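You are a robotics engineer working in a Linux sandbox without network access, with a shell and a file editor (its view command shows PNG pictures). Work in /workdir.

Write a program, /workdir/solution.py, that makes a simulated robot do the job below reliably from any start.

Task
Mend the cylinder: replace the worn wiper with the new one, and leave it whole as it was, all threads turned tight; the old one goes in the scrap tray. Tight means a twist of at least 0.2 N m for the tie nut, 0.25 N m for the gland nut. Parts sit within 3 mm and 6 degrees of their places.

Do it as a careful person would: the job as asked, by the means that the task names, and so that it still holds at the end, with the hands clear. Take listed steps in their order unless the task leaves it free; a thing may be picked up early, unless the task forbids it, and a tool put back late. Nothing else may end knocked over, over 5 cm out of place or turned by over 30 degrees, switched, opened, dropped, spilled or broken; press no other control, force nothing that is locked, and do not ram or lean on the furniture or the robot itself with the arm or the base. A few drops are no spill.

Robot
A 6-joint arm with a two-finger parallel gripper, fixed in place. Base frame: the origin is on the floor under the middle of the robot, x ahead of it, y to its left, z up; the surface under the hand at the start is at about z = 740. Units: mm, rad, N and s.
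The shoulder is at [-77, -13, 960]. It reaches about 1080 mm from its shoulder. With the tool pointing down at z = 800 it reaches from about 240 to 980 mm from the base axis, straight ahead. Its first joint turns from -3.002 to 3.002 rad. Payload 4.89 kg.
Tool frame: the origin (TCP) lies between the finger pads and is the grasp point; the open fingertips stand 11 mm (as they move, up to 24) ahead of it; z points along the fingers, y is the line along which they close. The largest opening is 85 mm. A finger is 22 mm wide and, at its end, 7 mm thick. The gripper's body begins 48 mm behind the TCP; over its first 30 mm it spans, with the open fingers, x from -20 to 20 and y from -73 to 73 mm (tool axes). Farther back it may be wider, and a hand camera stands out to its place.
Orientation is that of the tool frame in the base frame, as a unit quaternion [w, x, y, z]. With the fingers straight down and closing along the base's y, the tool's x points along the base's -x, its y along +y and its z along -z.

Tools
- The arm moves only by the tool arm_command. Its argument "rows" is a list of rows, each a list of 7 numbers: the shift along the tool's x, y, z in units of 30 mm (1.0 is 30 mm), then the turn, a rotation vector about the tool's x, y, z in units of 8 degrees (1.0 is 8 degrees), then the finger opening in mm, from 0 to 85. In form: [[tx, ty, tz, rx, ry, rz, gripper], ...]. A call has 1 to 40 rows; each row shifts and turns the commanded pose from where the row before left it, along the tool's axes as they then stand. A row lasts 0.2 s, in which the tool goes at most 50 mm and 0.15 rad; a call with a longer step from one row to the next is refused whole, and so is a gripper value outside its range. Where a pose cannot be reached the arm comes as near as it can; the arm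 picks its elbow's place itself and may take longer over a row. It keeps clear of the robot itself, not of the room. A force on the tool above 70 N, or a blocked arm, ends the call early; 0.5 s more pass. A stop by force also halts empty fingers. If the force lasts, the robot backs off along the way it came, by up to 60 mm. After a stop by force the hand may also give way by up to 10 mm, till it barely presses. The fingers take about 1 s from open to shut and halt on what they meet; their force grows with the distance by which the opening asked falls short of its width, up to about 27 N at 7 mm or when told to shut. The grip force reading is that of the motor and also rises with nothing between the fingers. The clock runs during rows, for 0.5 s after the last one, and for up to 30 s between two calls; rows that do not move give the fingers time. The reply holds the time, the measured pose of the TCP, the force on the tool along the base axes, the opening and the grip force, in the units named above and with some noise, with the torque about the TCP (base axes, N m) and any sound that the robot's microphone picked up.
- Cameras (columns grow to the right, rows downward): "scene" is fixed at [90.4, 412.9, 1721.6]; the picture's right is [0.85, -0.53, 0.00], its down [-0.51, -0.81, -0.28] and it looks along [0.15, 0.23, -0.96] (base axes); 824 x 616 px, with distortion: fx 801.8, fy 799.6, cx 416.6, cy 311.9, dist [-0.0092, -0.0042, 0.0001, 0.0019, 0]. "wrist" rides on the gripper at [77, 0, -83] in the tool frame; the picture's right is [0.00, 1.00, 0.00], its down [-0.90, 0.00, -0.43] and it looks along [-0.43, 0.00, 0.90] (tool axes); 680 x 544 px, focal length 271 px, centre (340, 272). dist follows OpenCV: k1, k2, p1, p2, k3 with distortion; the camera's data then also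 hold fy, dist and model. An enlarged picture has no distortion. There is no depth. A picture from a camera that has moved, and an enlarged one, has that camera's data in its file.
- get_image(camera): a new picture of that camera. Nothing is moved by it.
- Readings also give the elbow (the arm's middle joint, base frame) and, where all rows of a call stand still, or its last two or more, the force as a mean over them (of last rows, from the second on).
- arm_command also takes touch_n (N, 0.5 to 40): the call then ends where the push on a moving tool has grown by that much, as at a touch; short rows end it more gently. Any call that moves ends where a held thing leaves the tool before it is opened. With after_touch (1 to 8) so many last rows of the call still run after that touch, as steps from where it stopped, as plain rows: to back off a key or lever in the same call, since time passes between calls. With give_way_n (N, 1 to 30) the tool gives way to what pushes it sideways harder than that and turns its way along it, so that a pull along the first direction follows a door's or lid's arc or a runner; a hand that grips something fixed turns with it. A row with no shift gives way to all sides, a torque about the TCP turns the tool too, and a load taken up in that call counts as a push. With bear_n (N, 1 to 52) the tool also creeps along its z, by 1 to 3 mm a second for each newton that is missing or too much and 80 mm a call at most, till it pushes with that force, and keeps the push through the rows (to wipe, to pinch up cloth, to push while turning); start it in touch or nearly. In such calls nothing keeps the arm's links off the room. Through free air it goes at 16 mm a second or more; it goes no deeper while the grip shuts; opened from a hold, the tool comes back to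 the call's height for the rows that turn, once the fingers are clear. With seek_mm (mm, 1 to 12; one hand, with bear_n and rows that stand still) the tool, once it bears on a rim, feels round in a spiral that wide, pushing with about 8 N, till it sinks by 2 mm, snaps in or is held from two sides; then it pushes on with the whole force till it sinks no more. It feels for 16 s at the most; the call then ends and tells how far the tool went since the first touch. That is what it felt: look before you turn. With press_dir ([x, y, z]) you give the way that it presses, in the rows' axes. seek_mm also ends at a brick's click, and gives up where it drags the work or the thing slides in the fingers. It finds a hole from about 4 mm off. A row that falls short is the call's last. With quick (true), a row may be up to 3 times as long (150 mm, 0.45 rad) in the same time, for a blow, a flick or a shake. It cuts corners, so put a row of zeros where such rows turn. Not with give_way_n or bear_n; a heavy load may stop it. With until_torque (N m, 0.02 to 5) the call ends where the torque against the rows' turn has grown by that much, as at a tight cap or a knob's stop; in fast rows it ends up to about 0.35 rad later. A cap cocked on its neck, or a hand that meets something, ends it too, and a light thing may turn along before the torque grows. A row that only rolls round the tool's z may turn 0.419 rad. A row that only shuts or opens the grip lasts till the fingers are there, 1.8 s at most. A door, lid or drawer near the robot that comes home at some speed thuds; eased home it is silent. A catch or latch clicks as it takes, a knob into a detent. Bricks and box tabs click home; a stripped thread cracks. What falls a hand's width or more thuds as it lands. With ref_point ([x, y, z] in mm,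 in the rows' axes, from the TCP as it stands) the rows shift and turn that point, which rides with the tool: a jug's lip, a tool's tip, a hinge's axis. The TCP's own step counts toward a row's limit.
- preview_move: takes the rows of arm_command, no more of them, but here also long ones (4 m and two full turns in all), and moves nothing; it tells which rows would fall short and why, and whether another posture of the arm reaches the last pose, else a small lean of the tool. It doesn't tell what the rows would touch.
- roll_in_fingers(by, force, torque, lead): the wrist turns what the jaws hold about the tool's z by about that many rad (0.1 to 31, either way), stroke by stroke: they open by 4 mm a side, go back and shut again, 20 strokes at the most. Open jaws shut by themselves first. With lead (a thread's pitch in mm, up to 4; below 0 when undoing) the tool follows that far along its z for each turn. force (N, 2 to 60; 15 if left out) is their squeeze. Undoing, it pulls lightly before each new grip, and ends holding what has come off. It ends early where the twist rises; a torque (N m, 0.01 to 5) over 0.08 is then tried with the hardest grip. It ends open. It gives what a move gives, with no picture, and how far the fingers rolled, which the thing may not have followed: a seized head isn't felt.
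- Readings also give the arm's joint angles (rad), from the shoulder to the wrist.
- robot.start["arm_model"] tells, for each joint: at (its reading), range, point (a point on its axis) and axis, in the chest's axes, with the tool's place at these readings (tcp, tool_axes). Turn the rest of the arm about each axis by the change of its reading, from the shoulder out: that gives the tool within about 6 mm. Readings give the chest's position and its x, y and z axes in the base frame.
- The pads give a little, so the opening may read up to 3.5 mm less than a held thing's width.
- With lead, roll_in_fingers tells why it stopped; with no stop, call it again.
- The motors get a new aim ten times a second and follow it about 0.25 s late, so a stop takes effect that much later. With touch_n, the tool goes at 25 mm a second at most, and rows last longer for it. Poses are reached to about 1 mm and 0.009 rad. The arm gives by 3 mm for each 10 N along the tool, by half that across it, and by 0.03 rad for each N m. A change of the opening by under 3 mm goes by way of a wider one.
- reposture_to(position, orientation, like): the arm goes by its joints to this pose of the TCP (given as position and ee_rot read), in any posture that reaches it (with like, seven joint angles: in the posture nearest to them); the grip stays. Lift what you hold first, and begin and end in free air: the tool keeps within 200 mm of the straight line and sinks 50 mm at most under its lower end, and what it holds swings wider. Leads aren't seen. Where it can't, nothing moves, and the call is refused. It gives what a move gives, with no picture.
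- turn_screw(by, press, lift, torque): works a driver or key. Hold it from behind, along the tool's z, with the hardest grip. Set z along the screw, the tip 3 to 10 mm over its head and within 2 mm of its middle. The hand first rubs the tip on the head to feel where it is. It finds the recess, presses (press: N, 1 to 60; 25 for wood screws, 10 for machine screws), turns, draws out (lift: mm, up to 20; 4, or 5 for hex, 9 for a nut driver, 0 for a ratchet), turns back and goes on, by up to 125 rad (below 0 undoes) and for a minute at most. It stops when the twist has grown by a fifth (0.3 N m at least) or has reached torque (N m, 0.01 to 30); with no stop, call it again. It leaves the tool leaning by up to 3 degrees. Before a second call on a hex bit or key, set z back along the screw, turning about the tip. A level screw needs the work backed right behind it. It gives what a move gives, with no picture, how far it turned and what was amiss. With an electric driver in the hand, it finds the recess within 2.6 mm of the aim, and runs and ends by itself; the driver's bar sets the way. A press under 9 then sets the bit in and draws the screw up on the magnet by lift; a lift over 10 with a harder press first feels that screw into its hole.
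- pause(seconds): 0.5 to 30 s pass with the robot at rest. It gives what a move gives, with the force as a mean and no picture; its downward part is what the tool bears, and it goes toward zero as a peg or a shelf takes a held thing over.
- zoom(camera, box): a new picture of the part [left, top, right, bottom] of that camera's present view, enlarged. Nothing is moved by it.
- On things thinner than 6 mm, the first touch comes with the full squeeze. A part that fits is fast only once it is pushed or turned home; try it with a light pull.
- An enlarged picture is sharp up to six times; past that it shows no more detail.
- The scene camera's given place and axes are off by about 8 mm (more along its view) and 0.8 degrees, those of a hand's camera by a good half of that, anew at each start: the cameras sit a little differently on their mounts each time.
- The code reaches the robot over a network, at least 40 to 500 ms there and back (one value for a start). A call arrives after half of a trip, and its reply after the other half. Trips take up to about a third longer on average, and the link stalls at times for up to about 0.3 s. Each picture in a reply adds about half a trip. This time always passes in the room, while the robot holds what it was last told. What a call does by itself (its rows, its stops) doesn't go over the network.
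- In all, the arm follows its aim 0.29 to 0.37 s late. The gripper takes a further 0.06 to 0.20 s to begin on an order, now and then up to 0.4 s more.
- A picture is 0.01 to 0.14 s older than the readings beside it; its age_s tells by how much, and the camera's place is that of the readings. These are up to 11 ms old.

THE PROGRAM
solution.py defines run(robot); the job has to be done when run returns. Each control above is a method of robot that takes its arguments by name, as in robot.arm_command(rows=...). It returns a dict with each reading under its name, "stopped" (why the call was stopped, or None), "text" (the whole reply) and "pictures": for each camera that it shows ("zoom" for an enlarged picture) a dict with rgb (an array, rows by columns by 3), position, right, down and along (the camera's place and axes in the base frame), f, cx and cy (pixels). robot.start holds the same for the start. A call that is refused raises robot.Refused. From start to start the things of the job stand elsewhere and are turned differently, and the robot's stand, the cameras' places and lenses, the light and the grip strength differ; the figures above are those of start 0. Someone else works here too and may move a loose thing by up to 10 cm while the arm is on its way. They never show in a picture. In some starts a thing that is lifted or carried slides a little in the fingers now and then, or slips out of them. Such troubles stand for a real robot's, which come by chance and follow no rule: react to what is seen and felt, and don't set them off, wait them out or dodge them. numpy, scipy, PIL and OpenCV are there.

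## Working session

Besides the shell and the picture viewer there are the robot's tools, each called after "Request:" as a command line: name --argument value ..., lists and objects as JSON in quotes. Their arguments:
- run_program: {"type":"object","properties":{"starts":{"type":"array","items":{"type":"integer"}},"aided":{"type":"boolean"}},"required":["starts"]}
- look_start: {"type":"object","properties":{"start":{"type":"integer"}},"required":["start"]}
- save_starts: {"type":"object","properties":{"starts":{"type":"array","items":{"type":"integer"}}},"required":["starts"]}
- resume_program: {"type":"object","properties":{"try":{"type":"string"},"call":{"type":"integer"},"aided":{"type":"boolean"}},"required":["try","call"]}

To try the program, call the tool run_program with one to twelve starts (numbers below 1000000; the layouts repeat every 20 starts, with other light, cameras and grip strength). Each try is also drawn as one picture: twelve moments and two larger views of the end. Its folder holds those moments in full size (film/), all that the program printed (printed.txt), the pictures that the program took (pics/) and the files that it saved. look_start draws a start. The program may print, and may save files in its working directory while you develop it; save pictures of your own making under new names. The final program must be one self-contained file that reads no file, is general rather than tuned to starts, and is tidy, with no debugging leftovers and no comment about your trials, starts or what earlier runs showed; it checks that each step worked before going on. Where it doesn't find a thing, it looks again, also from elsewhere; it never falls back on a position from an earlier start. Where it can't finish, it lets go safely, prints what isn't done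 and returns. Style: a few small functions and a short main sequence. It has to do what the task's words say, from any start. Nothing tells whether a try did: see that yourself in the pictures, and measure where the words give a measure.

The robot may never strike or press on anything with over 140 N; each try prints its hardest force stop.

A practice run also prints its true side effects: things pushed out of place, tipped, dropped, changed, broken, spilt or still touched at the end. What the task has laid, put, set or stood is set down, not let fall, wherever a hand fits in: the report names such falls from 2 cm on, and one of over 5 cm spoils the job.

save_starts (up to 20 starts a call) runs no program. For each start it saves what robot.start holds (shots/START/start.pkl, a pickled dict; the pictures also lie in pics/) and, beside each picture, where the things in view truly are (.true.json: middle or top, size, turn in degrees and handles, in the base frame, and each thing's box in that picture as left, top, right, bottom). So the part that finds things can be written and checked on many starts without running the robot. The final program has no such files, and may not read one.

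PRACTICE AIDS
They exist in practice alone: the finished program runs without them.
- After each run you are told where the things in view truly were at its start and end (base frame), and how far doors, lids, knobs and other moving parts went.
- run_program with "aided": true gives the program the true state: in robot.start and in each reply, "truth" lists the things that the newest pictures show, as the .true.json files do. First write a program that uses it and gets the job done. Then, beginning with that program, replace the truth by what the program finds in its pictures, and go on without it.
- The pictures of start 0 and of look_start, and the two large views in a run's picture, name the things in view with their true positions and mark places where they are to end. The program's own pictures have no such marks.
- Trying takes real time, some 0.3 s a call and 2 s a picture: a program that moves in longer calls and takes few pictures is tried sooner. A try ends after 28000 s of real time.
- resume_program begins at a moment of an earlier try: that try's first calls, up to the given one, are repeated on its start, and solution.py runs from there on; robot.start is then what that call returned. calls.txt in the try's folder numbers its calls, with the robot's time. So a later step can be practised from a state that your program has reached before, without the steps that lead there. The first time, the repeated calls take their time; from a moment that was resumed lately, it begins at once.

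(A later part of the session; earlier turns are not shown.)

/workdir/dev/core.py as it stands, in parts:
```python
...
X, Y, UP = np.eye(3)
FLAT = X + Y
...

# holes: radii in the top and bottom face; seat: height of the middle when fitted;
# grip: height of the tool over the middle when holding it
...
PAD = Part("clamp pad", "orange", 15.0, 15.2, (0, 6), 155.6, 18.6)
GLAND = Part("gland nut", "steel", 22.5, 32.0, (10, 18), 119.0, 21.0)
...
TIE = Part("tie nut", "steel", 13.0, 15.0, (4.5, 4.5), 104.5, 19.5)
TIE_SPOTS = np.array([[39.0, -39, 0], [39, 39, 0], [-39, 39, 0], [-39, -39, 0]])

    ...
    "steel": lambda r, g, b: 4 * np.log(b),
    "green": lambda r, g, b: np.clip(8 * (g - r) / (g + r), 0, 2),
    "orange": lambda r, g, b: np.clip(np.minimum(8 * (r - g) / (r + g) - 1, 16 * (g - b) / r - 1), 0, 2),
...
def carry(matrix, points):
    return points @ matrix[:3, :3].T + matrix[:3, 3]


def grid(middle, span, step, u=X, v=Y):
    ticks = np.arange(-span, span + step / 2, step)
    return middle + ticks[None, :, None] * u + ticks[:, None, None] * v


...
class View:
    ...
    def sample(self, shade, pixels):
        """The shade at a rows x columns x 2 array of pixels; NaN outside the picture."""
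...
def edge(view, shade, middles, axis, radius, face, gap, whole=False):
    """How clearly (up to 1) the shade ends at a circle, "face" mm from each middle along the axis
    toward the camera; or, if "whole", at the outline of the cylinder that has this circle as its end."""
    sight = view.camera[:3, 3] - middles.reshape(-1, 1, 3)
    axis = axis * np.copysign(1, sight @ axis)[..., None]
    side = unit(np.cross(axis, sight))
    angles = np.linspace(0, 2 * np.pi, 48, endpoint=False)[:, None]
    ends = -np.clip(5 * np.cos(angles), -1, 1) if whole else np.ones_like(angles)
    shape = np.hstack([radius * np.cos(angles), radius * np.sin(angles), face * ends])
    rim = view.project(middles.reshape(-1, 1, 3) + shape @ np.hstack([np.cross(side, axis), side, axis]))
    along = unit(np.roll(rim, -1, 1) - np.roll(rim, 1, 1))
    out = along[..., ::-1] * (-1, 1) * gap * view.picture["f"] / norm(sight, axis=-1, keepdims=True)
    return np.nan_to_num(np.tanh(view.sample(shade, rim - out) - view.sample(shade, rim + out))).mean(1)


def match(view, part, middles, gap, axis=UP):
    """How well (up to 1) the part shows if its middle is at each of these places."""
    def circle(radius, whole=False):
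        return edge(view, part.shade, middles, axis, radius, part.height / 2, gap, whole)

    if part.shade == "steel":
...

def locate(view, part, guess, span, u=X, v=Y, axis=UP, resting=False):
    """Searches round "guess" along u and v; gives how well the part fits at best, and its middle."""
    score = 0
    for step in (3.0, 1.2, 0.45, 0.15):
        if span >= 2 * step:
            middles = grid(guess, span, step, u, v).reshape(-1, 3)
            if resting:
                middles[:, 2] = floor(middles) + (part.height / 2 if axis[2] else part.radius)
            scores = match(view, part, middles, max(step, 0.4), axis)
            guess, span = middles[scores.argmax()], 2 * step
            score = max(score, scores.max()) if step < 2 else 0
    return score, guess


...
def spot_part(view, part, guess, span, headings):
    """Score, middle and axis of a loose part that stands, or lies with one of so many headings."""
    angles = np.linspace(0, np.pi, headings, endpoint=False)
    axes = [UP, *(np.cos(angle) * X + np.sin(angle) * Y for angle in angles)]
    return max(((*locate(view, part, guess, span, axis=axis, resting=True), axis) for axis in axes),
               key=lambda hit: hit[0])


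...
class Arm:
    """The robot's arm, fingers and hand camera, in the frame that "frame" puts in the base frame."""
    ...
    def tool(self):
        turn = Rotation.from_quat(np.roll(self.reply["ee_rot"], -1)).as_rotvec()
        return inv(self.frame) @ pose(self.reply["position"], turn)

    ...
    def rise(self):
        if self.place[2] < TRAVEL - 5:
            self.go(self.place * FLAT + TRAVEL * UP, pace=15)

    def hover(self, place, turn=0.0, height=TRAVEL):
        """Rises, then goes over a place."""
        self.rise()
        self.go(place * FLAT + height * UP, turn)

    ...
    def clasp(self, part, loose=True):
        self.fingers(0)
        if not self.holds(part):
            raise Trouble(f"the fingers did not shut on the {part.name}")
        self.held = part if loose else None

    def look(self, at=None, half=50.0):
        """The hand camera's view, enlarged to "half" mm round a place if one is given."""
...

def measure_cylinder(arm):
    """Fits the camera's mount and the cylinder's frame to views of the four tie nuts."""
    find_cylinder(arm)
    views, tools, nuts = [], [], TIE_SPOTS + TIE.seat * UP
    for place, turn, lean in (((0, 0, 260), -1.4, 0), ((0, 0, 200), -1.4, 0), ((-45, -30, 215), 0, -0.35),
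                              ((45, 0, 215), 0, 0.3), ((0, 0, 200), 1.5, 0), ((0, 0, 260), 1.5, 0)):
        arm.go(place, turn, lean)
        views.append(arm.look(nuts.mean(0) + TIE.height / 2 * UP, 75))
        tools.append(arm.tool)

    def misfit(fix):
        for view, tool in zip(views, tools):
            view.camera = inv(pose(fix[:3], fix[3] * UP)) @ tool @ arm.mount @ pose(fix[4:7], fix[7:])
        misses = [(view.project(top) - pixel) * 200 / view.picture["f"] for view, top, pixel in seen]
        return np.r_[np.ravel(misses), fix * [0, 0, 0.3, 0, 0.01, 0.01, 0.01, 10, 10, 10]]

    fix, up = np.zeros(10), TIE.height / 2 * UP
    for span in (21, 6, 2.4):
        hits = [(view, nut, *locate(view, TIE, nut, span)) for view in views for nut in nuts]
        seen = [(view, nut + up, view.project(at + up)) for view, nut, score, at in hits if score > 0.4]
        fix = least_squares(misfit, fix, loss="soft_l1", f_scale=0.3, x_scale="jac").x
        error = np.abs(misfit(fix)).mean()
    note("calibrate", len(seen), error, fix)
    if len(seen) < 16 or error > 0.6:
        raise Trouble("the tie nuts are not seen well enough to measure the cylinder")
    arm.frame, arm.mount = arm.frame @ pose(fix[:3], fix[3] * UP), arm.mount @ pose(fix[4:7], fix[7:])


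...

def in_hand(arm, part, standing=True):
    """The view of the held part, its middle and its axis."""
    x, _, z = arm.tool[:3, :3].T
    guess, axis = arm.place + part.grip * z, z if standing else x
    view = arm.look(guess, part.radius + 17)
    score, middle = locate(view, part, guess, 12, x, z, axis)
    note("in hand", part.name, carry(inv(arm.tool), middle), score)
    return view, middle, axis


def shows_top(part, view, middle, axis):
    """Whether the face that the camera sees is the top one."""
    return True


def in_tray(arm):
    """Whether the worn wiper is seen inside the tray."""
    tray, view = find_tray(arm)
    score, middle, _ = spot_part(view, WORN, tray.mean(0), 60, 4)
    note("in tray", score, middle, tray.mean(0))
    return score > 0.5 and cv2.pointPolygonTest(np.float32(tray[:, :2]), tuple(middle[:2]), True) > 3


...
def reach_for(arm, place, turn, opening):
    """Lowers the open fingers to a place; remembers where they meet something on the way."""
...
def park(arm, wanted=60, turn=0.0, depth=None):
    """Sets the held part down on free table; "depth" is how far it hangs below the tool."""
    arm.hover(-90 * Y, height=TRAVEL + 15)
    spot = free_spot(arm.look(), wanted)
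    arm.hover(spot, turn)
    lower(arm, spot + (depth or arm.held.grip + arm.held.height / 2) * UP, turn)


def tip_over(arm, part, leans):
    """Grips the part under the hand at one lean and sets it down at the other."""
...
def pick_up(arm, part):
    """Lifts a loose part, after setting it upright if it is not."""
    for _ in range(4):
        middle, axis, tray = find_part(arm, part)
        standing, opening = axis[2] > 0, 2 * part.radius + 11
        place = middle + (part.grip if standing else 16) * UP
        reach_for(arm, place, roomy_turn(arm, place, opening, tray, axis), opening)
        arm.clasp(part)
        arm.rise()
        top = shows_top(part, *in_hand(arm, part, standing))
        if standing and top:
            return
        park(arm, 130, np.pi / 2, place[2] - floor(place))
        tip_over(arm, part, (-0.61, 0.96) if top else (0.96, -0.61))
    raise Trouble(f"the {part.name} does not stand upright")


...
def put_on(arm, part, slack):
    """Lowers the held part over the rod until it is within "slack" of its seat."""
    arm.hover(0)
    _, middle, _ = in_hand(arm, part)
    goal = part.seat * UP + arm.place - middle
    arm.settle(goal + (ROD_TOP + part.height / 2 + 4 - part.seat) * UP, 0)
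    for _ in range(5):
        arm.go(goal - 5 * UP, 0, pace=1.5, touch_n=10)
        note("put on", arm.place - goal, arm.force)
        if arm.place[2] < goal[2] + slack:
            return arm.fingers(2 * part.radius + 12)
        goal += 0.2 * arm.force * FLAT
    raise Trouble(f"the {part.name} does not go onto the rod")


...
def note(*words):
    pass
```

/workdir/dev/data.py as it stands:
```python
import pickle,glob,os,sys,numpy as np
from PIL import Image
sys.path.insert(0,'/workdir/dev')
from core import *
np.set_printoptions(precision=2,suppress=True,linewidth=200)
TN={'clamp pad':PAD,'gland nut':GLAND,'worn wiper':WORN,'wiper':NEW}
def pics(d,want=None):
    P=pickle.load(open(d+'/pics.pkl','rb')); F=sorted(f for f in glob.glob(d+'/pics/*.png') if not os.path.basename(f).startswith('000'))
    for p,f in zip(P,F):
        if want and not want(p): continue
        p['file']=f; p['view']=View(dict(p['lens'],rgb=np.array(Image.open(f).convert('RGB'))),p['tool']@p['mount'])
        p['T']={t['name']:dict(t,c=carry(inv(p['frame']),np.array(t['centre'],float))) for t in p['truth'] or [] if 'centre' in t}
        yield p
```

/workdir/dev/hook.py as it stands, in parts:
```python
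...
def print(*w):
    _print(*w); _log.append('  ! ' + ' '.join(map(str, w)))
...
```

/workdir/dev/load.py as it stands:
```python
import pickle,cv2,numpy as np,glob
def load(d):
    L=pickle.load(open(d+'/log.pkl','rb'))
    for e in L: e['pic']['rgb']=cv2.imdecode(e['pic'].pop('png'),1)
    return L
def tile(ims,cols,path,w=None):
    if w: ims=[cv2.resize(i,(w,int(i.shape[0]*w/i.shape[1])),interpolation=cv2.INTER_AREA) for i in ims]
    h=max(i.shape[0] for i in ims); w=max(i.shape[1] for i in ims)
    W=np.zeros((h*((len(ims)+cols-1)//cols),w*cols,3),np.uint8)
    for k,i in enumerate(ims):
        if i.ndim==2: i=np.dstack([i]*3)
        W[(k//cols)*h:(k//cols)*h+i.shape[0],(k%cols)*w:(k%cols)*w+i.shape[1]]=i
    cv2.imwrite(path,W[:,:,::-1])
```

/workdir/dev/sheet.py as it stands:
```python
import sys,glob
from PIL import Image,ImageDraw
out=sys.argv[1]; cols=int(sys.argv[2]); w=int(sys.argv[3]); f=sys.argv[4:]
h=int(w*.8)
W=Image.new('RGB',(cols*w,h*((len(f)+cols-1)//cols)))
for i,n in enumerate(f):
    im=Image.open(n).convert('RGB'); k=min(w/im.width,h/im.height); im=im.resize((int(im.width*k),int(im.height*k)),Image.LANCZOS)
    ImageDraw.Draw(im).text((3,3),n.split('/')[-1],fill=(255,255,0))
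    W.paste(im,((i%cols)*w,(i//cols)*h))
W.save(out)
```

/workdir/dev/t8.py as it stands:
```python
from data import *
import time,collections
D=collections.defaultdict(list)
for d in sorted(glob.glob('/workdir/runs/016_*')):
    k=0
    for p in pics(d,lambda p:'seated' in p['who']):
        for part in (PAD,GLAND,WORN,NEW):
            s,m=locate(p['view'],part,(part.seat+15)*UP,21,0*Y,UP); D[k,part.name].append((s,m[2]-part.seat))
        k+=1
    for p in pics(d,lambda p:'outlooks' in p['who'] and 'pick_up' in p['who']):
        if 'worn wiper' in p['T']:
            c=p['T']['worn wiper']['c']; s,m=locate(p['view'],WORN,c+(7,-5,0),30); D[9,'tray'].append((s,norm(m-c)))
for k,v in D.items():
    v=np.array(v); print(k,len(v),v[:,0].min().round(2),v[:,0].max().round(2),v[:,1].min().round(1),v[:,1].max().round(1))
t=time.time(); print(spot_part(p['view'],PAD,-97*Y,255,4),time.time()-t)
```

View /workdir/v/a.png

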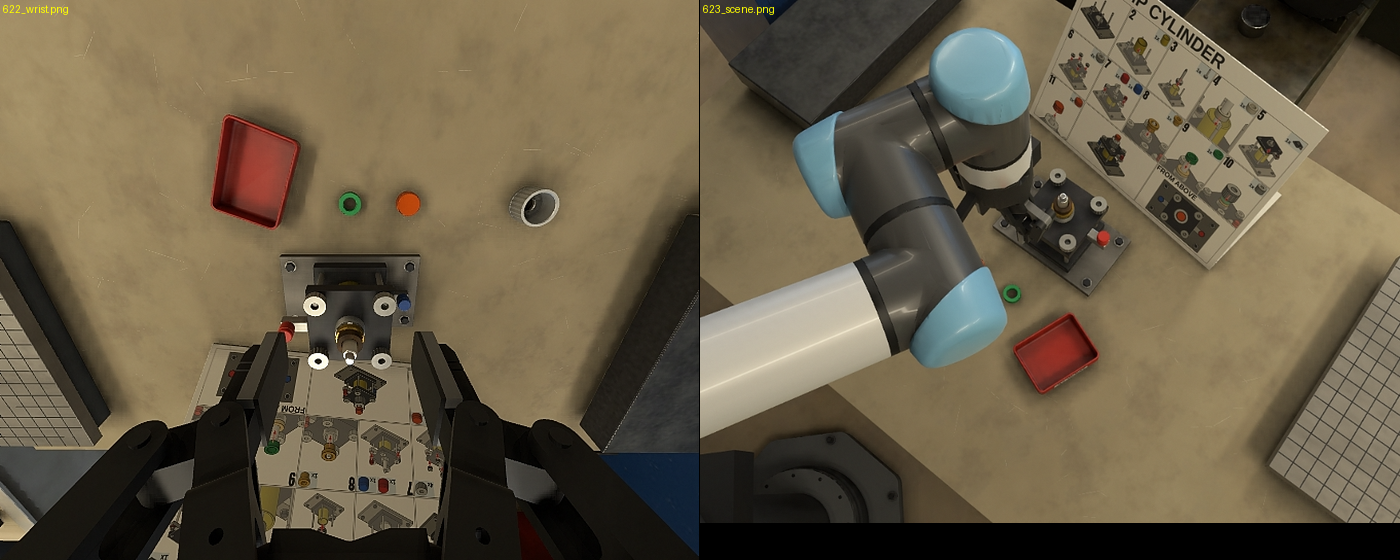

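```bash
cd /workdir/dev; cat > t9.py <<'E'
from data import *
from load import tile
P=list(pics('/workdir/runs/018_start1',lambda p:p['kind']=='zoom' and 'measure_cylinder' not in p['who'] and 'on_rod' not in p['who']))
print([(i,p['who'][-4]) for i,p in enumerate(P)][:6],len(P))
ims=[cv2.putText(p['view'].picture['rgb'].copy(),str(i),(5,50),0,2,(255,255,0),3) for i,p in enumerate(P)]
tile(ims,7,'/workdir/v/a.png',250)
E
python3 t9.py
```

```text
[(0, 'pick_up'), (1, 'pick_up'), (2, 'run'), (3, 'run'), (4, 'run'), (5, 'run')] 32
```

View /workdir/v/a.png

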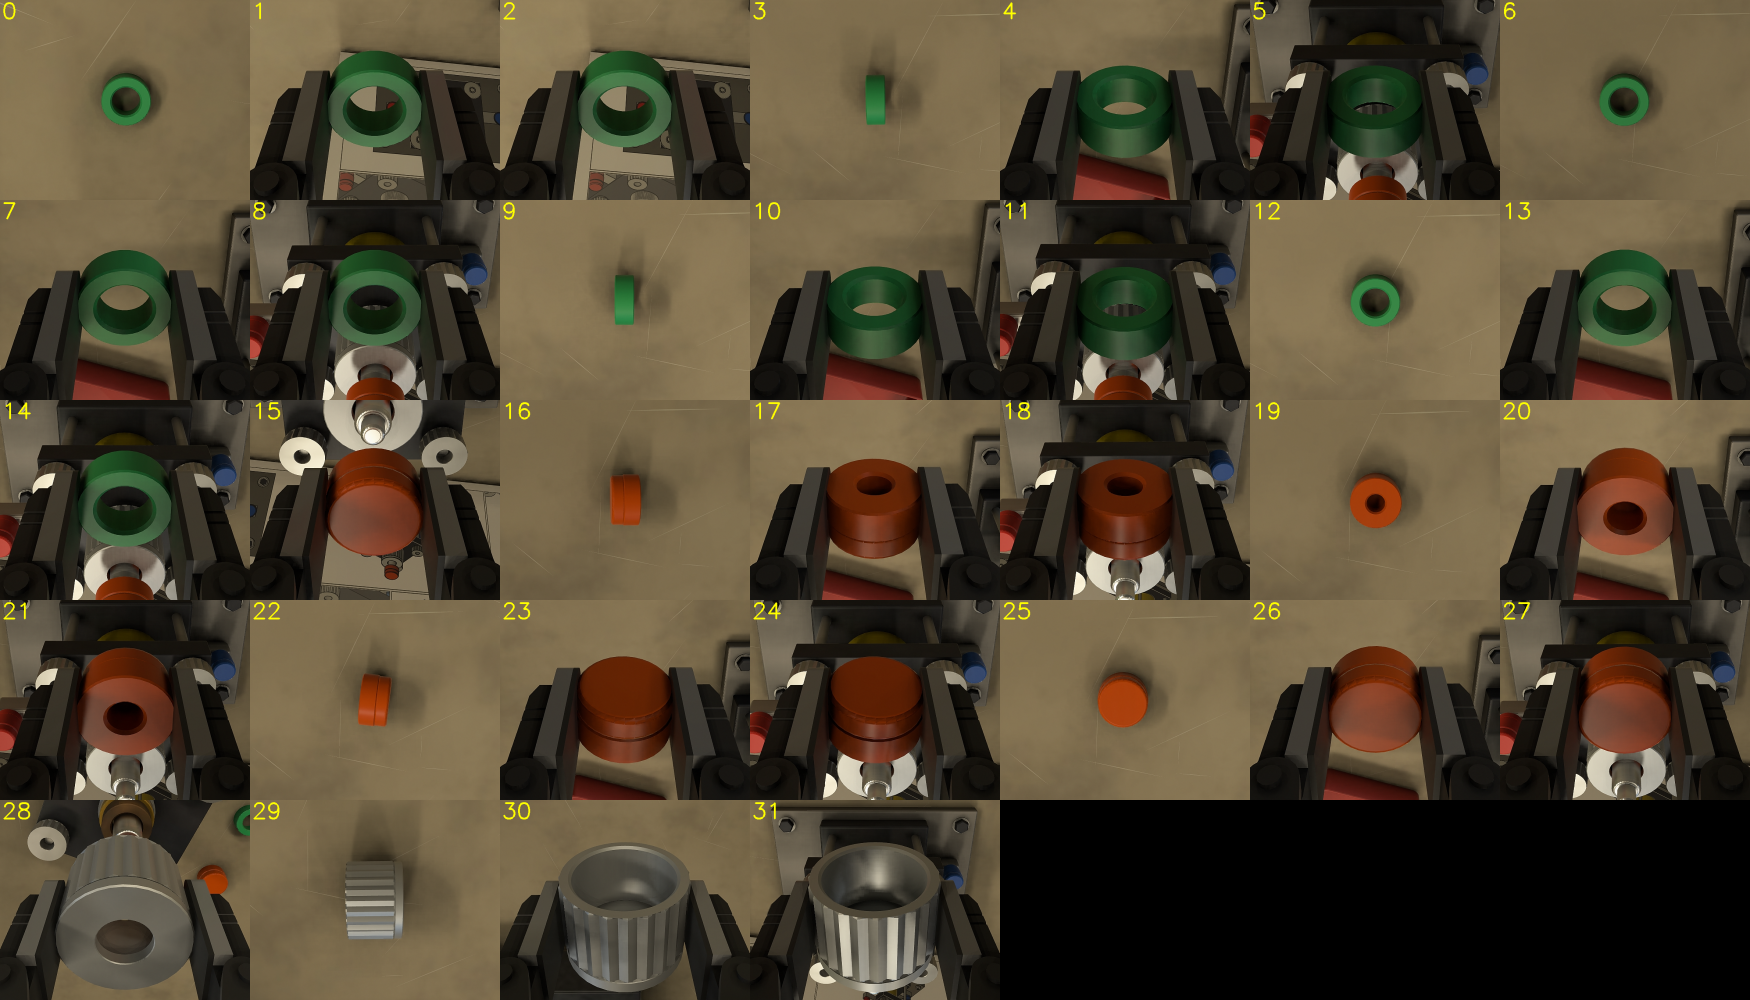

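```bash
cd /workdir/dev; cat > t9.py <<'E'
from data import *
from load import tile
P=list(pics('/workdir/runs/018_start1',lambda p:p['kind']=='zoom' and 'measure_cylinder' not in p['who'] and 'on_rod' not in p['who']))
ims=[np.clip(P[i]['view'].picture['rgb'][100:480,120:560]*1.8,0,255).astype(np.uint8) for i in (7,13,4,10)]
def grey(rgb):
    r,g,b=cv2.split(cv2.GaussianBlur(rgb.astype(np.float32),(0,0),.8)+6); return np.clip(255+500*np.log(b/r)-30,0,255).astype(np.uint8)
ims+=[grey(P[i]['view'].picture['rgb']) for i in (28,29,30)]
ims.append(grey(np.array(Image.open('/workdir/runs/018_start1/pics/622_wrist.png').convert('RGB'))))
for s in (6,15):
    Q=list(pics(f'/workdir/runs/016_start{s}',lambda p:'pick_up' in p['who']))
    ims+=[grey(q['view'].picture['rgb']) for q in Q[2:4]]
tile(ims,4,'/workdir/v/a.png',400)
E
python3 t9.py
```

```text
(no output)
```

View /workdir/v/a.png

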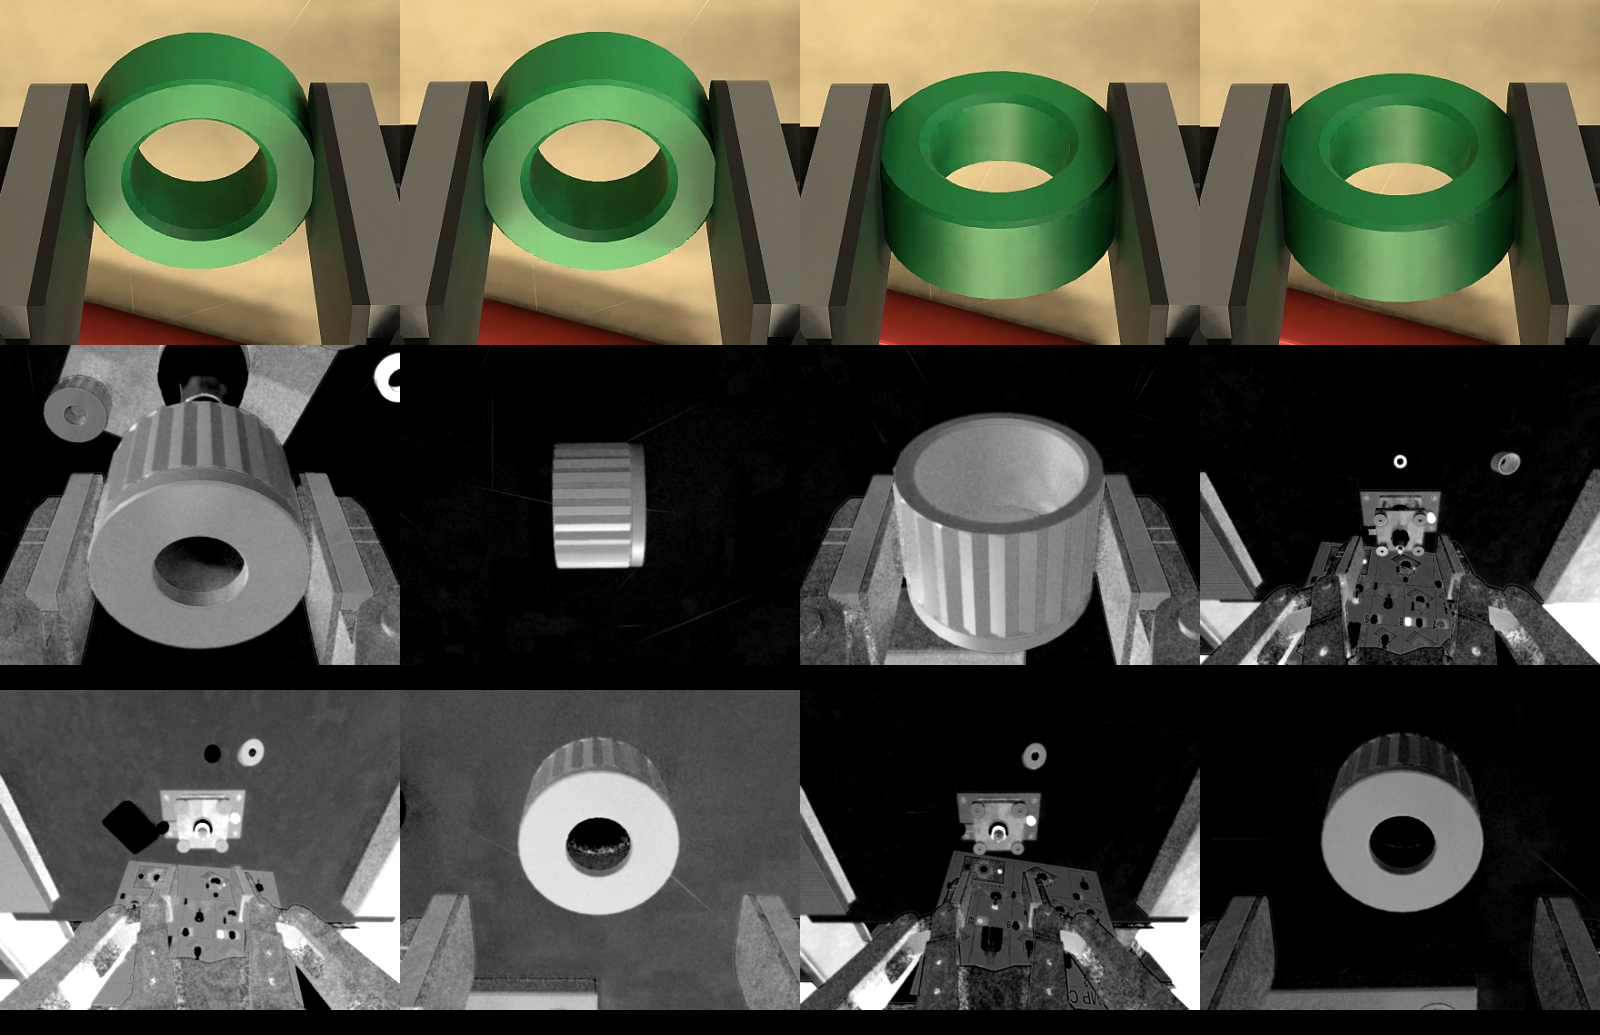

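```bash
cd /workdir/dev; cat > res.py <<'E'
# res.py RUN OPENING BODY.py : solution.py for resuming, with the frame and mount of that run
import sys,pickle,numpy as np
p=pickle.load(open(f'/workdir/runs/{sys.argv[1]}/pics.pkl','rb'))[-1]
pre=f'''
def resumed(robot):
    robot.start["pictures"] = robot.get_image(camera="wrist")["pictures"] if False else robot._r.get_image(camera="wrist")["pictures"]
    robot.start.setdefault("arm_model", dict(point=[[60, 0, 0]])); robot.start.setdefault("chest position", [0, 0, 960])
    arm = Arm(robot); arm.frame = np.array({p['frame'].tolist()}); arm.mount = np.array({p['mount'].tolist()}); arm.opening = {sys.argv[2]}
    return arm
'''
R=lambda f:open('/workdir/dev/'+f).read()
open('/workdir/solution.py','w').write(R('core.py')+pre+R(sys.argv[3])+R('hook.py'))
E
cat > x3.py <<'E'
def run(robot):
    arm = resumed(robot); part = GLAND
    c, standing = np.array([-228, -131, 16.]), True
    for k in range(3):
        arm.hover(-20 * Y, height=325); arm.look()
        arm.hover(c); v = arm.look(c, 60)
        c = spot_part(v, part._replace(shade='grey'), c, 45, 4)[1]; print(c)
        place = c * FLAT + (part.height / 2 + part.grip if standing else part.radius + 16) * UP
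        reach_for(arm, place, np.pi / 2 * (1 if standing else -1), 2 * part.radius + 14)
        arm.clasp(part); arm.rise(); in_hand(arm, part, standing)
        arm.hover(-100 * Y); in_hand(arm, part, standing)
        arm.hover(0 * Y, height=230); in_hand(arm, part, standing)
        if k == 2: break
        park(arm, 130, np.pi / 2, place[2])
        tip_over(arm, part, (-0.61, 0.96) if k else (0.96, -0.61))
        c, standing = arm.place.copy() * FLAT, not standing
        arm.rise()
    park(arm)
E
python3 - <<'E'
s=open('core.py').read()
s=s.replace('''    "green": lambda''','''    "grey": lambda r, g, b: 8 * np.log(b / r),
    "green": lambda''')
open('core.py','w').write(s)
E
python3 res.py 018_start1 55 x3.py; grep -n "^56[0-7] " ../runs/018_start1/calls.txt
```

```text
560:560 1114.0 s arm_command
561:561 1115.5 s arm_command
562:562 1119.2 s arm_command
563:563 1124.0 s arm_command
564:564 1124.2 s get_image
565:565 1128.0 s pause
566:566 1128.2 s get_image
567:567 1128.5 s get_image
```

Request:
resume_program --try "018_start1" --call 563 --aided true

```text
start 1: the program ran to its end; ended at 1358 s after 120 calls; force stops 0; side effects: none; picture: runs/019_start1/film.png
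truly, at the start (base frame, mm): cylinder head middle [684.0, 405.0, 834.0], turned -45.0 degrees; wiper middle [810.0, 272.0, 745.0], turned 29.0 degrees; tie nut middle [617.0, 417.0, 844.0], turned -45.0 degrees; tie nut middle [672.0, 472.0, 844.0], turned -45.0 degrees; tie nut middle [672.0, 362.0, 844.0], turned -45.0 degrees; tie nut middle [727.0, 417.0, 844.0], turned -45.0 degrees; port cap middle [618.0, 471.0, 776.0], turned -45.0 degrees; port cap middle [725.0, 364.0, 847.0], turned -45.0 degrees; gland nut middle [672.0, 417.0, 859.0], turned -45.0 degrees; clamp pad middle [672.0, 417.0, 896.0], turned -45.0 degrees; scrap top [636.0, 217.0, 744.0], turned 25.0 degrees; scrap tray middle [636.0, 217.0, 754.0], turned 25.0 degrees
truly, at the end (base frame, mm): piston rod middle [671.0, 417.0, 835.0], turned -46.0 degrees; cylinder head middle [684.0, 405.0, 834.0], turned -45.0 degrees; gland bush middle [672.0, 417.0, 847.0], turned -45.0 degrees; wiper middle [581.0, 326.0, 745.0], turned 31.0 degrees; tie nut middle [617.0, 417.0, 844.0], turned -45.0 degrees; tie nut middle [672.0, 472.0, 844.0], turned -45.0 degrees; tie nut middle [672.0, 362.0, 844.0], turned -45.0 degrees; tie nut middle [727.0, 417.0, 844.0], turned -45.0 degrees; port cap middle [618.0, 471.0, 776.0], turned -45.0 degrees; port cap middle [725.0, 364.0, 847.0], turned -45.0 degrees; gland nut middle [512.0, 295.0, 756.0], turned 34.0 degrees; clamp pad middle [525.0, 377.0, 748.0], turned -17.0 degrees; worn wiper middle [672.0, 417.0, 864.0], turned -45.0 degrees; scrap top [636.0, 217.0, 744.0], turned 25.0 degrees; scrap tray middle [636.0, 217.0, 754.0], turned 25.0 degrees; leaflet middle [850.0, 548.0, 873.0], turned -52.0 degrees
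[-234.45 -129.65   16.  ]
[-218.41 -130.59   22.5 ]
[-228.56 -130.93   16.  ]
clock 1357.7 calls 119
```

```bash
cd /workdir/dev; cat > t9.py <<'E'
from data import *
from load import tile
print(os.listdir('/workdir/runs/019_start1/pics')[:40])
P=pickle.load(open('/workdir/runs/019_start1/pics.pkl','rb')); print([(p['n'],p['kind']) for p in P])
E
python3 t9.py; cd ..; python3 dev/sheet.py v/a.png 4 330 runs/019_start1/pics/*zoom.png
```

```text
['687_zoom.png', '739_wrist.png', '690_zoom.json', '736_zoom.json', '693_wrist.json', '730_zoom.json', '739_wrist.json', '648_zoom.png', '651_wrist.json', '733_zoom.png', '648_zoom.json', '627_zoom.png', '717_zoom.json', '641_zoom.json', '645_zoom.png', '624_wrist.png', '668_wrist.json', '690_zoom.png', '624_wrist.json', '671_zoom.json', '714_wrist.png', '671_zoom.png', '733_zoom.json', '668_wrist.png', '687_zoom.json', '641_zoom.png', '621_wrist.json', '693_wrist.png', '651_wrist.png', '684_zoom.png', '717_zoom.png', '621_wrist.png', '736_zoom.png', '627_zoom.json', '645_zoom.json', '684_zoom.json', '714_wrist.json', '730_zoom.png']
[(3, 'wrist'), (6, 'zoom'), (20, 'zoom'), (23, 'zoom'), (26, 'zoom'), (29, 'wrist'), (46, 'wrist'), (49, 'zoom'), (61, 'zoom'), (64, 'zoom'), (67, 'zoom'), (70, 'wrist'), (90, 'wrist'), (93, 'zoom'), (106, 'zoom'), (109, 'zoom'), (112, 'zoom'), (115, 'wrist')]
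```

View /workdir/v/a.png

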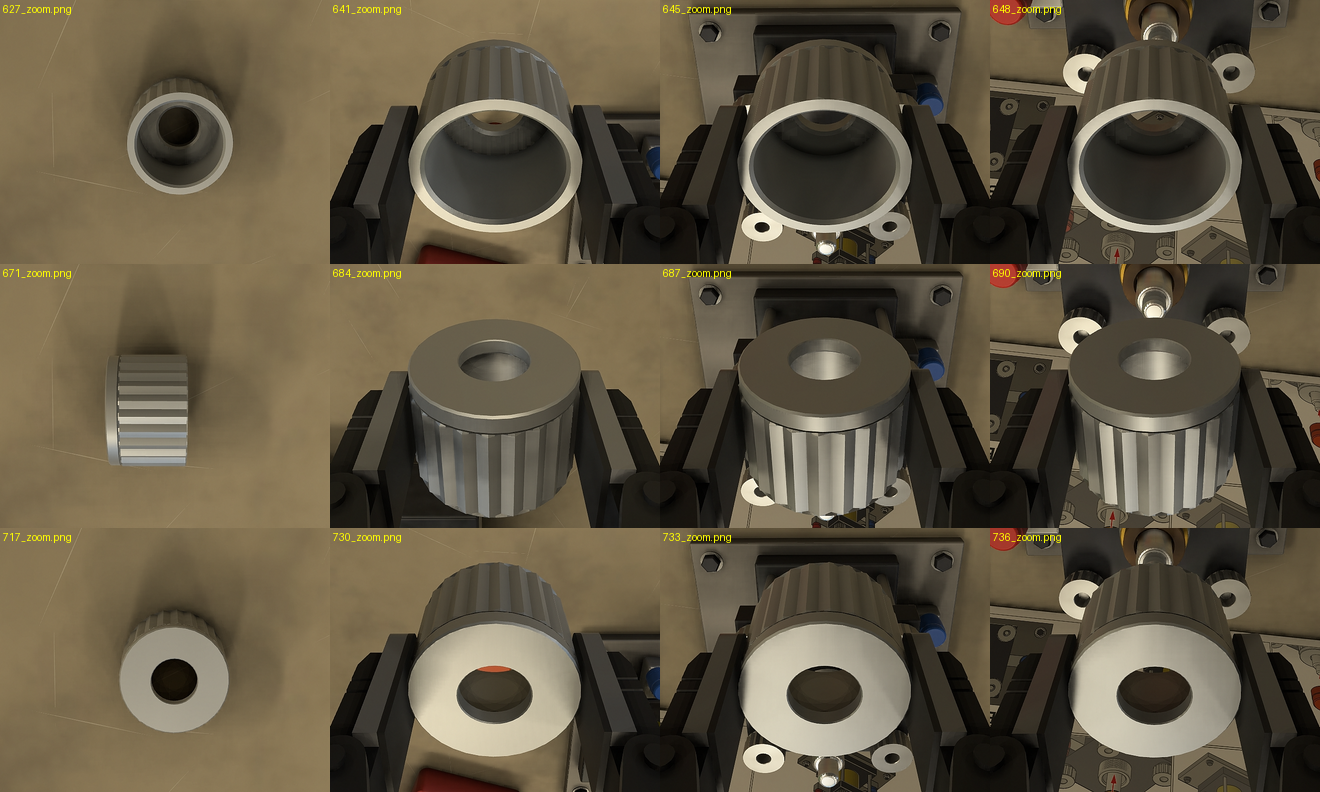

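```bash
cd /workdir/dev; python3 - <<'E'
s=open('core.py').read()
s=s.replace("    return np.nan_to_num(np.tanh(view.sample(shade, rim - out) - view.sample(shade, rim + out))).mean(1)\n","    return np.nan_to_num(np.tanh(view.sample(shade, rim - out) - view.sample(shade, rim + out)))\n")
s=s.replace("part.height / 2, gap, whole)\n","part.height / 2, gap, whole).mean(1)\n")
s=s.replace('''    "grey": lambda''','''    "light": lambda r, g, b: 6 * np.log(r + g + b),
    "grey": lambda''')
open('core.py','w').write(s)
s=open('data.py').read()
s=s.replace("    for p,f in zip(P,F):","    F=F[1:] if 'start1' in d and '019' in d else F\n    for p,f in zip(P,F):")
open('data.py','w').write(s)
E
cat > t10.py <<'E'
from data import *
W=lambda p:p['kind']=='zoom' and 'measure_cylinder' not in p['who'] and 'on_rod' not in p['who']
A=list(pics('/workdir/runs/018_start1',W)); B=list(pics('/workdir/runs/019_start1',W))
cases=[(PAD,A[i],st,top) for i,st,top in ((15,1,1),(17,0,0),(18,0,0),(20,1,0),(21,1,0),(23,0,1),(24,0,1),(26,1,1),(27,1,1))]
cases+=[(GLAND,A[i],st,top) for i,st,top in ((28,1,1),(30,0,0),(31,0,0))]+[(GLAND,B[i],st,top) for i,st,top in ((1,1,0),(2,1,0),(3,1,0),(5,0,1),(6,0,1),(7,0,1),(9,1,1),(10,1,1),(11,1,1))]
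for s in (3,6,15,7):
    Q=list(pics(f'/workdir/runs/016_start{s}',lambda p:'in_hand' in p['who'])); cases+=[(PAD,Q[5],1,1),(GLAND,Q[4],1,1)]
for part,p,st,top in sorted(cases,key=lambda c:(c[0].name,c[3],c[2])):
    x,_,z,o=p['tool'][:3].T; g=o+(part.grip if st else 16)*z; ax=z if st else x; out=[]
    for r,gap in (((6,1.5),(6.5,1),(6,2)) if part is PAD else ((10,.6),(10,1),(10.3,.8))):
        G=grid(g,6,.5,x,z).reshape(-1,3); e=abs(edge(p['view'],'light',G,ax,r,part.height/2,gap)).mean(1); out.append((round(float(e.max()),2),carry(inv(p['tool']),G[e.argmax()])[::2].round().tolist()))
    print(part.name[:5],'st',st,'top',top,*out)
E
python3 t10.py
```

```text
clamp st 0 top 0 (1.0, [-5.0, 22.0]) (0.83, [-4.0, 22.0]) (1.0, [-6.0, 22.0])
clamp st 0 top 0 (1.0, [-5.0, 22.0]) (0.81, [-4.0, 22.0]) (1.0, [-6.0, 22.0])
clamp st 1 top 0 (1.0, [2.0, 18.0]) (1.0, [-6.0, 25.0]) (1.0, [5.0, 15.0])
clamp st 1 top 0 (1.0, [1.0, 18.0]) (1.0, [-5.0, 25.0]) (1.0, [6.0, 13.0])
clamp st 0 top 1 (0.51, [6.0, 19.0]) (0.46, [6.0, 18.0]) (0.55, [6.0, 20.0])
clamp st 0 top 1 (0.51, [6.0, 20.0]) (0.44, [4.0, 20.0]) (0.55, [6.0, 20.0])
clamp st 1 top 1 (0.57, [6.0, 22.0]) (0.48, [3.0, 25.0]) (0.63, [6.0, 22.0])
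clamp st 1 top 1 (0.55, [6.0, 21.0]) (0.47, [6.0, 20.0]) (0.64, [-6.0, 13.0])
clamp st 1 top 1 (0.63, [-6.0, 14.0]) (0.51, [-6.0, 15.0]) (0.66, [6.0, 24.0])
clamp st 1 top 1 (0.56, [6.0, 22.0]) (0.45, [4.0, 24.0]) (0.62, [6.0, 23.0])
clamp st 1 top 1 (0.59, [6.0, 23.0]) (0.48, [6.0, 22.0]) (0.68, [-6.0, 13.0])
clamp st 1 top 1 (0.57, [6.0, 22.0]) (0.47, [-6.0, 13.0]) (0.66, [-6.0, 13.0])
clamp st 1 top 1 (0.57, [-4.0, 13.0]) (0.48, [5.0, 24.0]) (0.64, [-4.0, 13.0])
gland st 0 top 0 (0.52, [-6.0, 12.0]) (0.61, [-6.0, 12.0]) (0.55, [-6.0, 12.0])
gland st 0 top 0 (0.56, [-4.0, 10.0]) (0.69, [-3.0, 20.0]) (0.64, [-3.0, 11.0])
gland st 1 top 0 (0.59, [6.0, 26.0]) (0.75, [6.0, 27.0]) (0.62, [6.0, 27.0])
gland st 1 top 0 (0.61, [6.0, 27.0]) (0.76, [6.0, 27.0]) (0.65, [6.0, 27.0])
gland st 1 top 0 (0.6, [6.0, 26.0]) (0.74, [6.0, 27.0]) (0.64, [5.0, 27.0])
gland st 0 top 1 (0.83, [-4.0, 22.0]) (0.83, [-4.0, 22.0]) (0.76, [-2.0, 22.0])
gland st 0 top 1 (0.79, [0.0, 17.0]) (0.79, [2.0, 14.0]) (0.79, [-2.0, 20.0])
gland st 0 top 1 (0.81, [0.0, 16.0]) (0.81, [1.0, 15.0]) (0.81, [-1.0, 18.0])
gland st 1 top 1 (0.98, [-6.0, 21.0]) (0.98, [-4.0, 20.0]) (0.98, [-6.0, 22.0])
gland st 1 top 1 (1.0, [-3.0, 26.0]) (1.0, [-4.0, 26.0]) (1.0, [-4.0, 27.0])
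gland st 1 top 1 (1.0, [-4.0, 26.0]) (1.0, [-4.0, 26.0]) (1.0, [-5.0, 27.0])
gland st 1 top 1 (1.0, [-4.0, 26.0]) (1.0, [-4.0, 27.0]) (1.0, [-4.0, 27.0])
gland st 1 top 1 (1.0, [-2.0, 24.0]) (1.0, [-3.0, 24.0]) (1.0, [-5.0, 27.0])
gland st 1 top 1 (1.0, [-2.0, 24.0]) (1.0, [-3.0, 24.0]) (1.0, [-5.0, 27.0])
gland st 1 top 1 (1.0, [-3.0, 24.0]) (1.0, [-4.0, 25.0]) (1.0, [-5.0, 27.0])
gland st 1 top 1 (1.0, [-3.0, 24.0]) (1.0, [-3.0, 24.0]) (1.0, [-4.0, 26.0])
```

```bash
cd /workdir/dev; python3 - <<'E'
s=open('t10.py').read()
a=s.index("    for r,gap in")
s=s[:a]+'''    for r,gap,d in (((6,1,4.5),(5.5,1,5),(6,.6,4.5)) if part is PAD else ((10,1,4.5),(10,1,5),(10,.6,4.5))):
        G=grid(g,6,.6,x,z).reshape(-1,3); E=lambda r:abs(edge(p['view'],'light',G,ax,r,part.height/2,gap)).mean(1); e=E(r)-E(r+d); out.append(round(float(e.max()),2))
    print(part.name[:5],'st',st,'top',top,*out,end=' | ')
'''
open('t10.py','w').write(s)
E
python3 t10.py; cat > t11.py <<'E'
from data import *
import core,collections
W=lambda p:'measure_cylinder' not in p['who'] and 'on_rod' not in p['who'] and 'park' not in p['who'] and 'in_hand' not in p['who']
def m2(view, part, middles, gap, axis=UP):
    def circle(shade, radius, whole=False):
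        return edge(view, shade, middles, axis, radius, part.height / 2, gap, whole).mean(1)
    if part.shade == 'grey2':
        if axis[2]==0: return circle('grey', part.radius, True)
        return np.maximum((2*circle('steel',part.radius)-circle('steel',10))/3,(circle('grey', part.radius, True)+circle('steel',part.radius))/2)
    if part.shade == 'steel': return (2*circle('steel',part.radius)-circle('steel',10))/3
    return circle(part.shade, part.radius, True)
core.match=m2
print()
L=list(pics('/workdir/runs/018_start1',W))[-6:-2]+list(pics('/workdir/runs/019_start1',W))
for s in (3,6,15): L+=list(pics(f'/workdir/runs/016_start{s}',lambda p:'pick_up' in p['who']))[2:4]
for p in L:
    if p['kind']=='scene': continue
    v=p['view']; wide=p['kind']=='wrist'; c=v.camera[:3,3]
    out=[]
    for sh in ('steel','grey','grey2'):
        s,m,ax=spot_part(v,GLAND._replace(shade=sh),c[0]*X+min(c[1],-97)*Y if wide else p['tool'][:3,3],255 if wide else 30,4 if wide else 16); out+=['%.2f'%s,m.round(),ax[:2].round(1)]
    print(p['file'][-28:],p['T'].get('gland nut',{}).get('c',np.zeros(1)).round(),*out)
E
python3 t11.py
```

```text
clamp st 0 top 0 0.87 0.87 0.73 | clamp st 0 top 0 0.85 0.85 0.71 | clamp st 1 top 0 0.74 0.73 0.82 | clamp st 1 top 0 0.86 0.86 0.9 | clamp st 0 top 1 0.29 0.29 0.28 | clamp st 0 top 1 0.07 0.07 0.15 | clamp st 1 top 1 0.15 0.13 0.19 | clamp st 1 top 1 0.09 0.07 0.09 | clamp st 1 top 1 0.18 0.19 0.13 | clamp st 1 top 1 0.12 0.12 0.11 | clamp st 1 top 1 0.15 0.15 0.11 | clamp st 1 top 1 0.09 0.1 0.07 | clamp st 1 top 1 0.23 0.25 0.17 | gland st 0 top 0 0.34 0.34 0.3 | gland st 0 top 0 0.26 0.26 0.23 | gland st 1 top 0 0.32 0.33 0.28 | gland st 1 top 0 0.29 0.28 0.24 | gland st 1 top 0 0.28 0.27 0.24 | gland st 0 top 1 0.76 0.79 0.82 | gland st 0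 top 1 0.76 0.76 0.76 | gland st 0 top 1 0.77 0.78 0.78 | gland st 1 top 1 0.88 0.87 0.91 | gland st 1 top 1 0.91 0.9 0.94 | gland st 1 top 1 0.92 0.91 0.95 | gland st 1 top 1 0.92 0.92 0.95 | gland st 1 top 1 0.92 0.91 0.95 | gland st 1 top 1 0.91 0.9 0.95 | gland st 1 top 1 0.94 0.93 0.96 | gland st 1 top 1 0.92 0.92 0.95 | 
18_start1/pics/575_wrist.png [-216. -105.   23.] 0.51 [-56.  25.  32.] [0. 1.] 0.64 [-217. -106.   22.] [1. 0.] 0.64 [-217. -106.   22.] [1. 0.]
18_start1/pics/578_wrist.png [-216. -105.   23.] 0.38 [199. 148.  22.] [1. 0.] 0.68 [-217. -105.   22.] [1. 0.] 0.68 [-217. -105.   22.] [1. 0.]
018_start1/pics/581_zoom.png [-216. -105.   23.] 0.47 [-211.  -97.   22.] [0. 1.] 0.64 [-216. -104.   22.] [1. 0.] 0.64 [-216. -104.   22.] [1. 0.]
18_start1/pics/620_wrist.png [0.] 0.63 [-233. -130.   16.] [0. 0.] 0.68 [-234. -130.   16.] [0. 0.] 0.79 [-233. -130.   16.] [0. 0.]
19_start1/pics/624_wrist.png [0.] 0.54 [-234. -130.   16.] [0. 0.] 0.69 [-235. -130.   16.] [0. 0.] 0.76 [-235. -130.   16.] [0. 0.]
019_start1/pics/627_zoom.png [0.] 0.76 [-234. -130.   16.] [0. 0.] 0.80 [-234. -130.   16.] [0. 0.] 0.90 [-234. -130.   16.] [0. 0.]
19_start1/pics/668_wrist.png [-218. -130.   23.] 0.39 [55. 99. 22.] [0. 1.] 0.60 [-218. -130.   22.] [1. 0.] 0.60 [-218. -130.   22.] [1. 0.]
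019_start1/pics/671_zoom.png [-218. -130.   23.] 0.44 [-223. -121.   22.] [0. 1.] 0.83 [-218. -131.   22.] [1. 0.] 0.83 [-218. -131.   22.] [1. 0.]
19_start1/pics/714_wrist.png [-229. -131.   16.] 0.86 [-228. -132.   16.] [0. 0.] 0.65 [-228. -131.   16.] [0. 0.] 0.86 [-228. -132.   16.] [0. 0.]
019_start1/pics/717_zoom.png [-229. -131.   16.] 0.99 [-229. -131.   16.] [0. 0.] 0.77 [-229. -131.   16.] [0. 0.] 0.99 [-229. -131.   16.] [0. 0.]
16_start3/pics/305_wrist.png [ -75. -132.   16.] 0.91 [ -75. -131.   16.] [0. 0.] 0.75 [ -76. -131.   16.] [0. 0.] 0.91 [ -75. -131.   16.] [0. 0.]
016_start3/pics/310_zoom.png [ -75. -132.   16.] 1.00 [ -75. -132.   16.] [0. 0.] 0.78 [ -75. -132.   16.] [0. 0.] 1.00 [ -75. -132.   16.] [0. 0.]
16_start6/pics/304_wrist.png [ -99. -132.   17.] 0.85 [-100. -132.   16.] [0. 0.] 0.67 [-100. -132.   16.] [0. 0.] 0.85 [-100. -132.   16.] [0. 0.]
016_start6/pics/309_zoom.png [ -99. -132.   17.] 1.00 [ -99. -132.   16.] [0. 0.] 0.77 [ -99. -132.   16.] [0. 0.] 1.00 [ -99. -132.   16.] [0. 0.]
6_start15/pics/303_wrist.png [ -74. -132.   17.] 0.86 [ -73. -131.   16.] [0. 0.] 0.71 [ -74. -132.   16.] [0. 0.] 0.86 [ -73. -131.   16.] [0. 0.]
16_start15/pics/308_zoom.png [ -74. -132.   17.] 0.99 [ -74. -133.   16.] [0. 0.] 0.78 [ -74. -133.   16.] [0. 0.] 0.99 [ -74. -133.   16.] [0. 0.]
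```

```bash
cd /workdir/dev; python3 - <<'E'
s=open('core.py').read()
a=s.index('# holes: radii'); b=s.index('TIE_SPOTS =')
s=s[:a]+'''# hole: radius of the small hole, if only one face has it; seat: height of the middle when fitted;
# grip: height of the tool over the middle when holding it
Part = namedtuple("Part", "name shade radius height hole seat grip")
PAD = Part("clamp pad", "orange", 15.0, 15.2, 6.0, 155.6, 18.6)
GLAND = Part("gland nut", "grey", 22.5, 32.0, 10.0, 119.0, 21.0)
WORN = Part("worn wiper", "brown", 14.5, 11.0, None, 124.5, 20.5)
NEW = Part("new wiper", "green", 14.5, 11.0, None, 124.5, 20.5)
TIE = Part("tie nut", "grey", 13.0, 15.0, 4.5, 104.5, 19.5)
'''+s[b:]
a=s.index('    def circle(radius'); b=s.index('def locate')
s=s[:a]+'''    def circle(shade, radius, whole=False):
        return edge(view, shade, middles, axis, radius, part.height / 2, gap, whole).mean(1)

    scores = circle(part.shade, part.radius, whole=True)
    if part.shade == "grey" and abs(axis[2]) > 0.5:     # steel: the bright face shows best
        return np.maximum(scores, (2 * circle("steel", part.radius) - circle("steel", part.hole)) / 3)
    return scores


'''+s[b:]
s=s.replace('''    """How clearly (up to 1) the shade ends at a circle, "face" mm from each middle along the axis
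    toward the camera; or, if "whole", at the outline of the cylinder that has this circle as its end."""''','''    """How clearly (up to 1) the shade ends at points round a circle, "face" mm from each middle along the
    axis toward the camera; or, if "whole", round the outline of the cylinder that ends in this circle."""''')
a=s.index('def in_hand'); b=s.index('def in_tray')
s=s[:a]+'''def in_hand(arm, part, standing=True):
    """The middle of the held part, and whether its face toward the camera is the top one."""
    x, _, z = arm.tool[:3, :3].T
    guess, axis = arm.place + (part.grip if standing else 16) * z, z if standing else x
    view = arm.look(guess, part.radius + 17)
    score, middle = locate(view, part, guess, 12, x, z, axis)
    note("in hand", part.name, carry(inv(arm.tool), middle), score)
    middle = middle if standing and score > 0.6 else guess
    if part.hole is None:
        return middle, True
    middles = grid(middle, 6, 0.6, x, z)
    rim, flat = (abs(edge(view, "light", middles, axis, radius, part.height / 2, 0.8)).mean(1)
                 for radius in (part.hole, part.hole + 4.5))
    note("hole", max(rim - flat))
    return middle, (max(rim - flat) > 0.52) == (part is GLAND)


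'''+s[b:]
s=s.replace("top = shows_top(part, *in_hand(arm, part, standing))","_, top = in_hand(arm, part, standing)")
s=s.replace("_, middle, _ = in_hand(arm, part)","middle, _ = in_hand(arm, part)")
open('core.py','w').write(s)
E
python3 t8.py | grep gland; cat > t12.py <<'E'
from data import *
import collections
D=collections.defaultdict(list)
for d in sorted(glob.glob('/workdir/runs/016_*')):
    for p in pics(d,lambda p:'in_hand' in p['who']):
        x,_,z,o=p['tool'][:3].T
        for n,part in TN.items():
            if n in p['T'] and norm(p['T'][n]['c']-o)<30:
                s,m=locate(p['view'],part,o+part.grip*z,12,x,z,z); e=m-p['T'][n]['c']; D[n].append((s,e@x,e@z,(m-o)@x,(p['T'][n]['c']-o)@x))
for k,v in D.items(): print(k,len(v),np.median(v,0),np.min(v,0),np.max(v,0))
E
python3 t12.py; cat t6.py | head -30
```

```text
(0, 'gland nut') 12 0.59 0.65 -1.0 0.9
(1, 'gland nut') 11 0.91 0.94 -0.2 0.6
(2, 'gland nut') 11 0.1 0.26 -12.0 38.8
(3, 'gland nut') 10 0.21 0.35 -13.8 -0.2
(4, 'gland nut') 10 0.91 0.94 -0.4 0.6
(5, 'gland nut') 7 0.59 0.64 -0.8 0.3
clamp pad 18 [ 0.78 -1.14  2.17 -1.2   0.06] [ 0.68 -2.1   0.95 -2.4  -0.68] [0.82 0.05 2.9  0.   0.62]
gland nut 21 [ 0.99 -1.3   1.75 -1.35  0.19] [ 0.98 -2.23  0.75 -2.25 -0.53] [ 1.   -0.82  2.55 -0.45  0.73]
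worn wiper 11 [ 0.92 -1.26  1.45 -0.75  0.32] [ 0.75 -2.76  0.15 -2.4  -0.52] [ 0.98 -0.18  3.1   0.15  1.78]
wiper 10 [ 0.83 -0.45  1.15 -0.3   0.35] [ 0.49 -1.5  -6.55 -0.9  -0.36] [0.92 7.16 1.95 7.65 0.94]
import sys,time,json,pickle; sys.path.insert(0,'dev')
from core import *
np.set_printoptions(precision=2,suppress=True)
for s in range(20):
    d=pickle.load(open(f'shots/{s}/start.pkl','rb'))
    t=json.load(open(f'shots/{s}/pics/000_scene.true.json'))['things']; g=[x for x in t if x['name']=='gland nut'][0]
    p=d['pictures']['scene']
    t0=time.time(); r=spot_cylinder(View(p,pose(-TABLE*UP)@camera_pose(p)),1100)
    class R: start=d
    a=Arm(R); x,y=g['centre'][:2]; a.frame=pose((x, y, TABLE), (np.arctan2(y, x) - np.pi / 2) * UP)
    print(s,None if r is None else r[:2,3]-g['centre'][:2],round(time.time()-t0,1),round(a.turn,2),round(a.middle,2),np.abs(hand_pose(a.place,a.turn)-a.tool).max().round(3))
```

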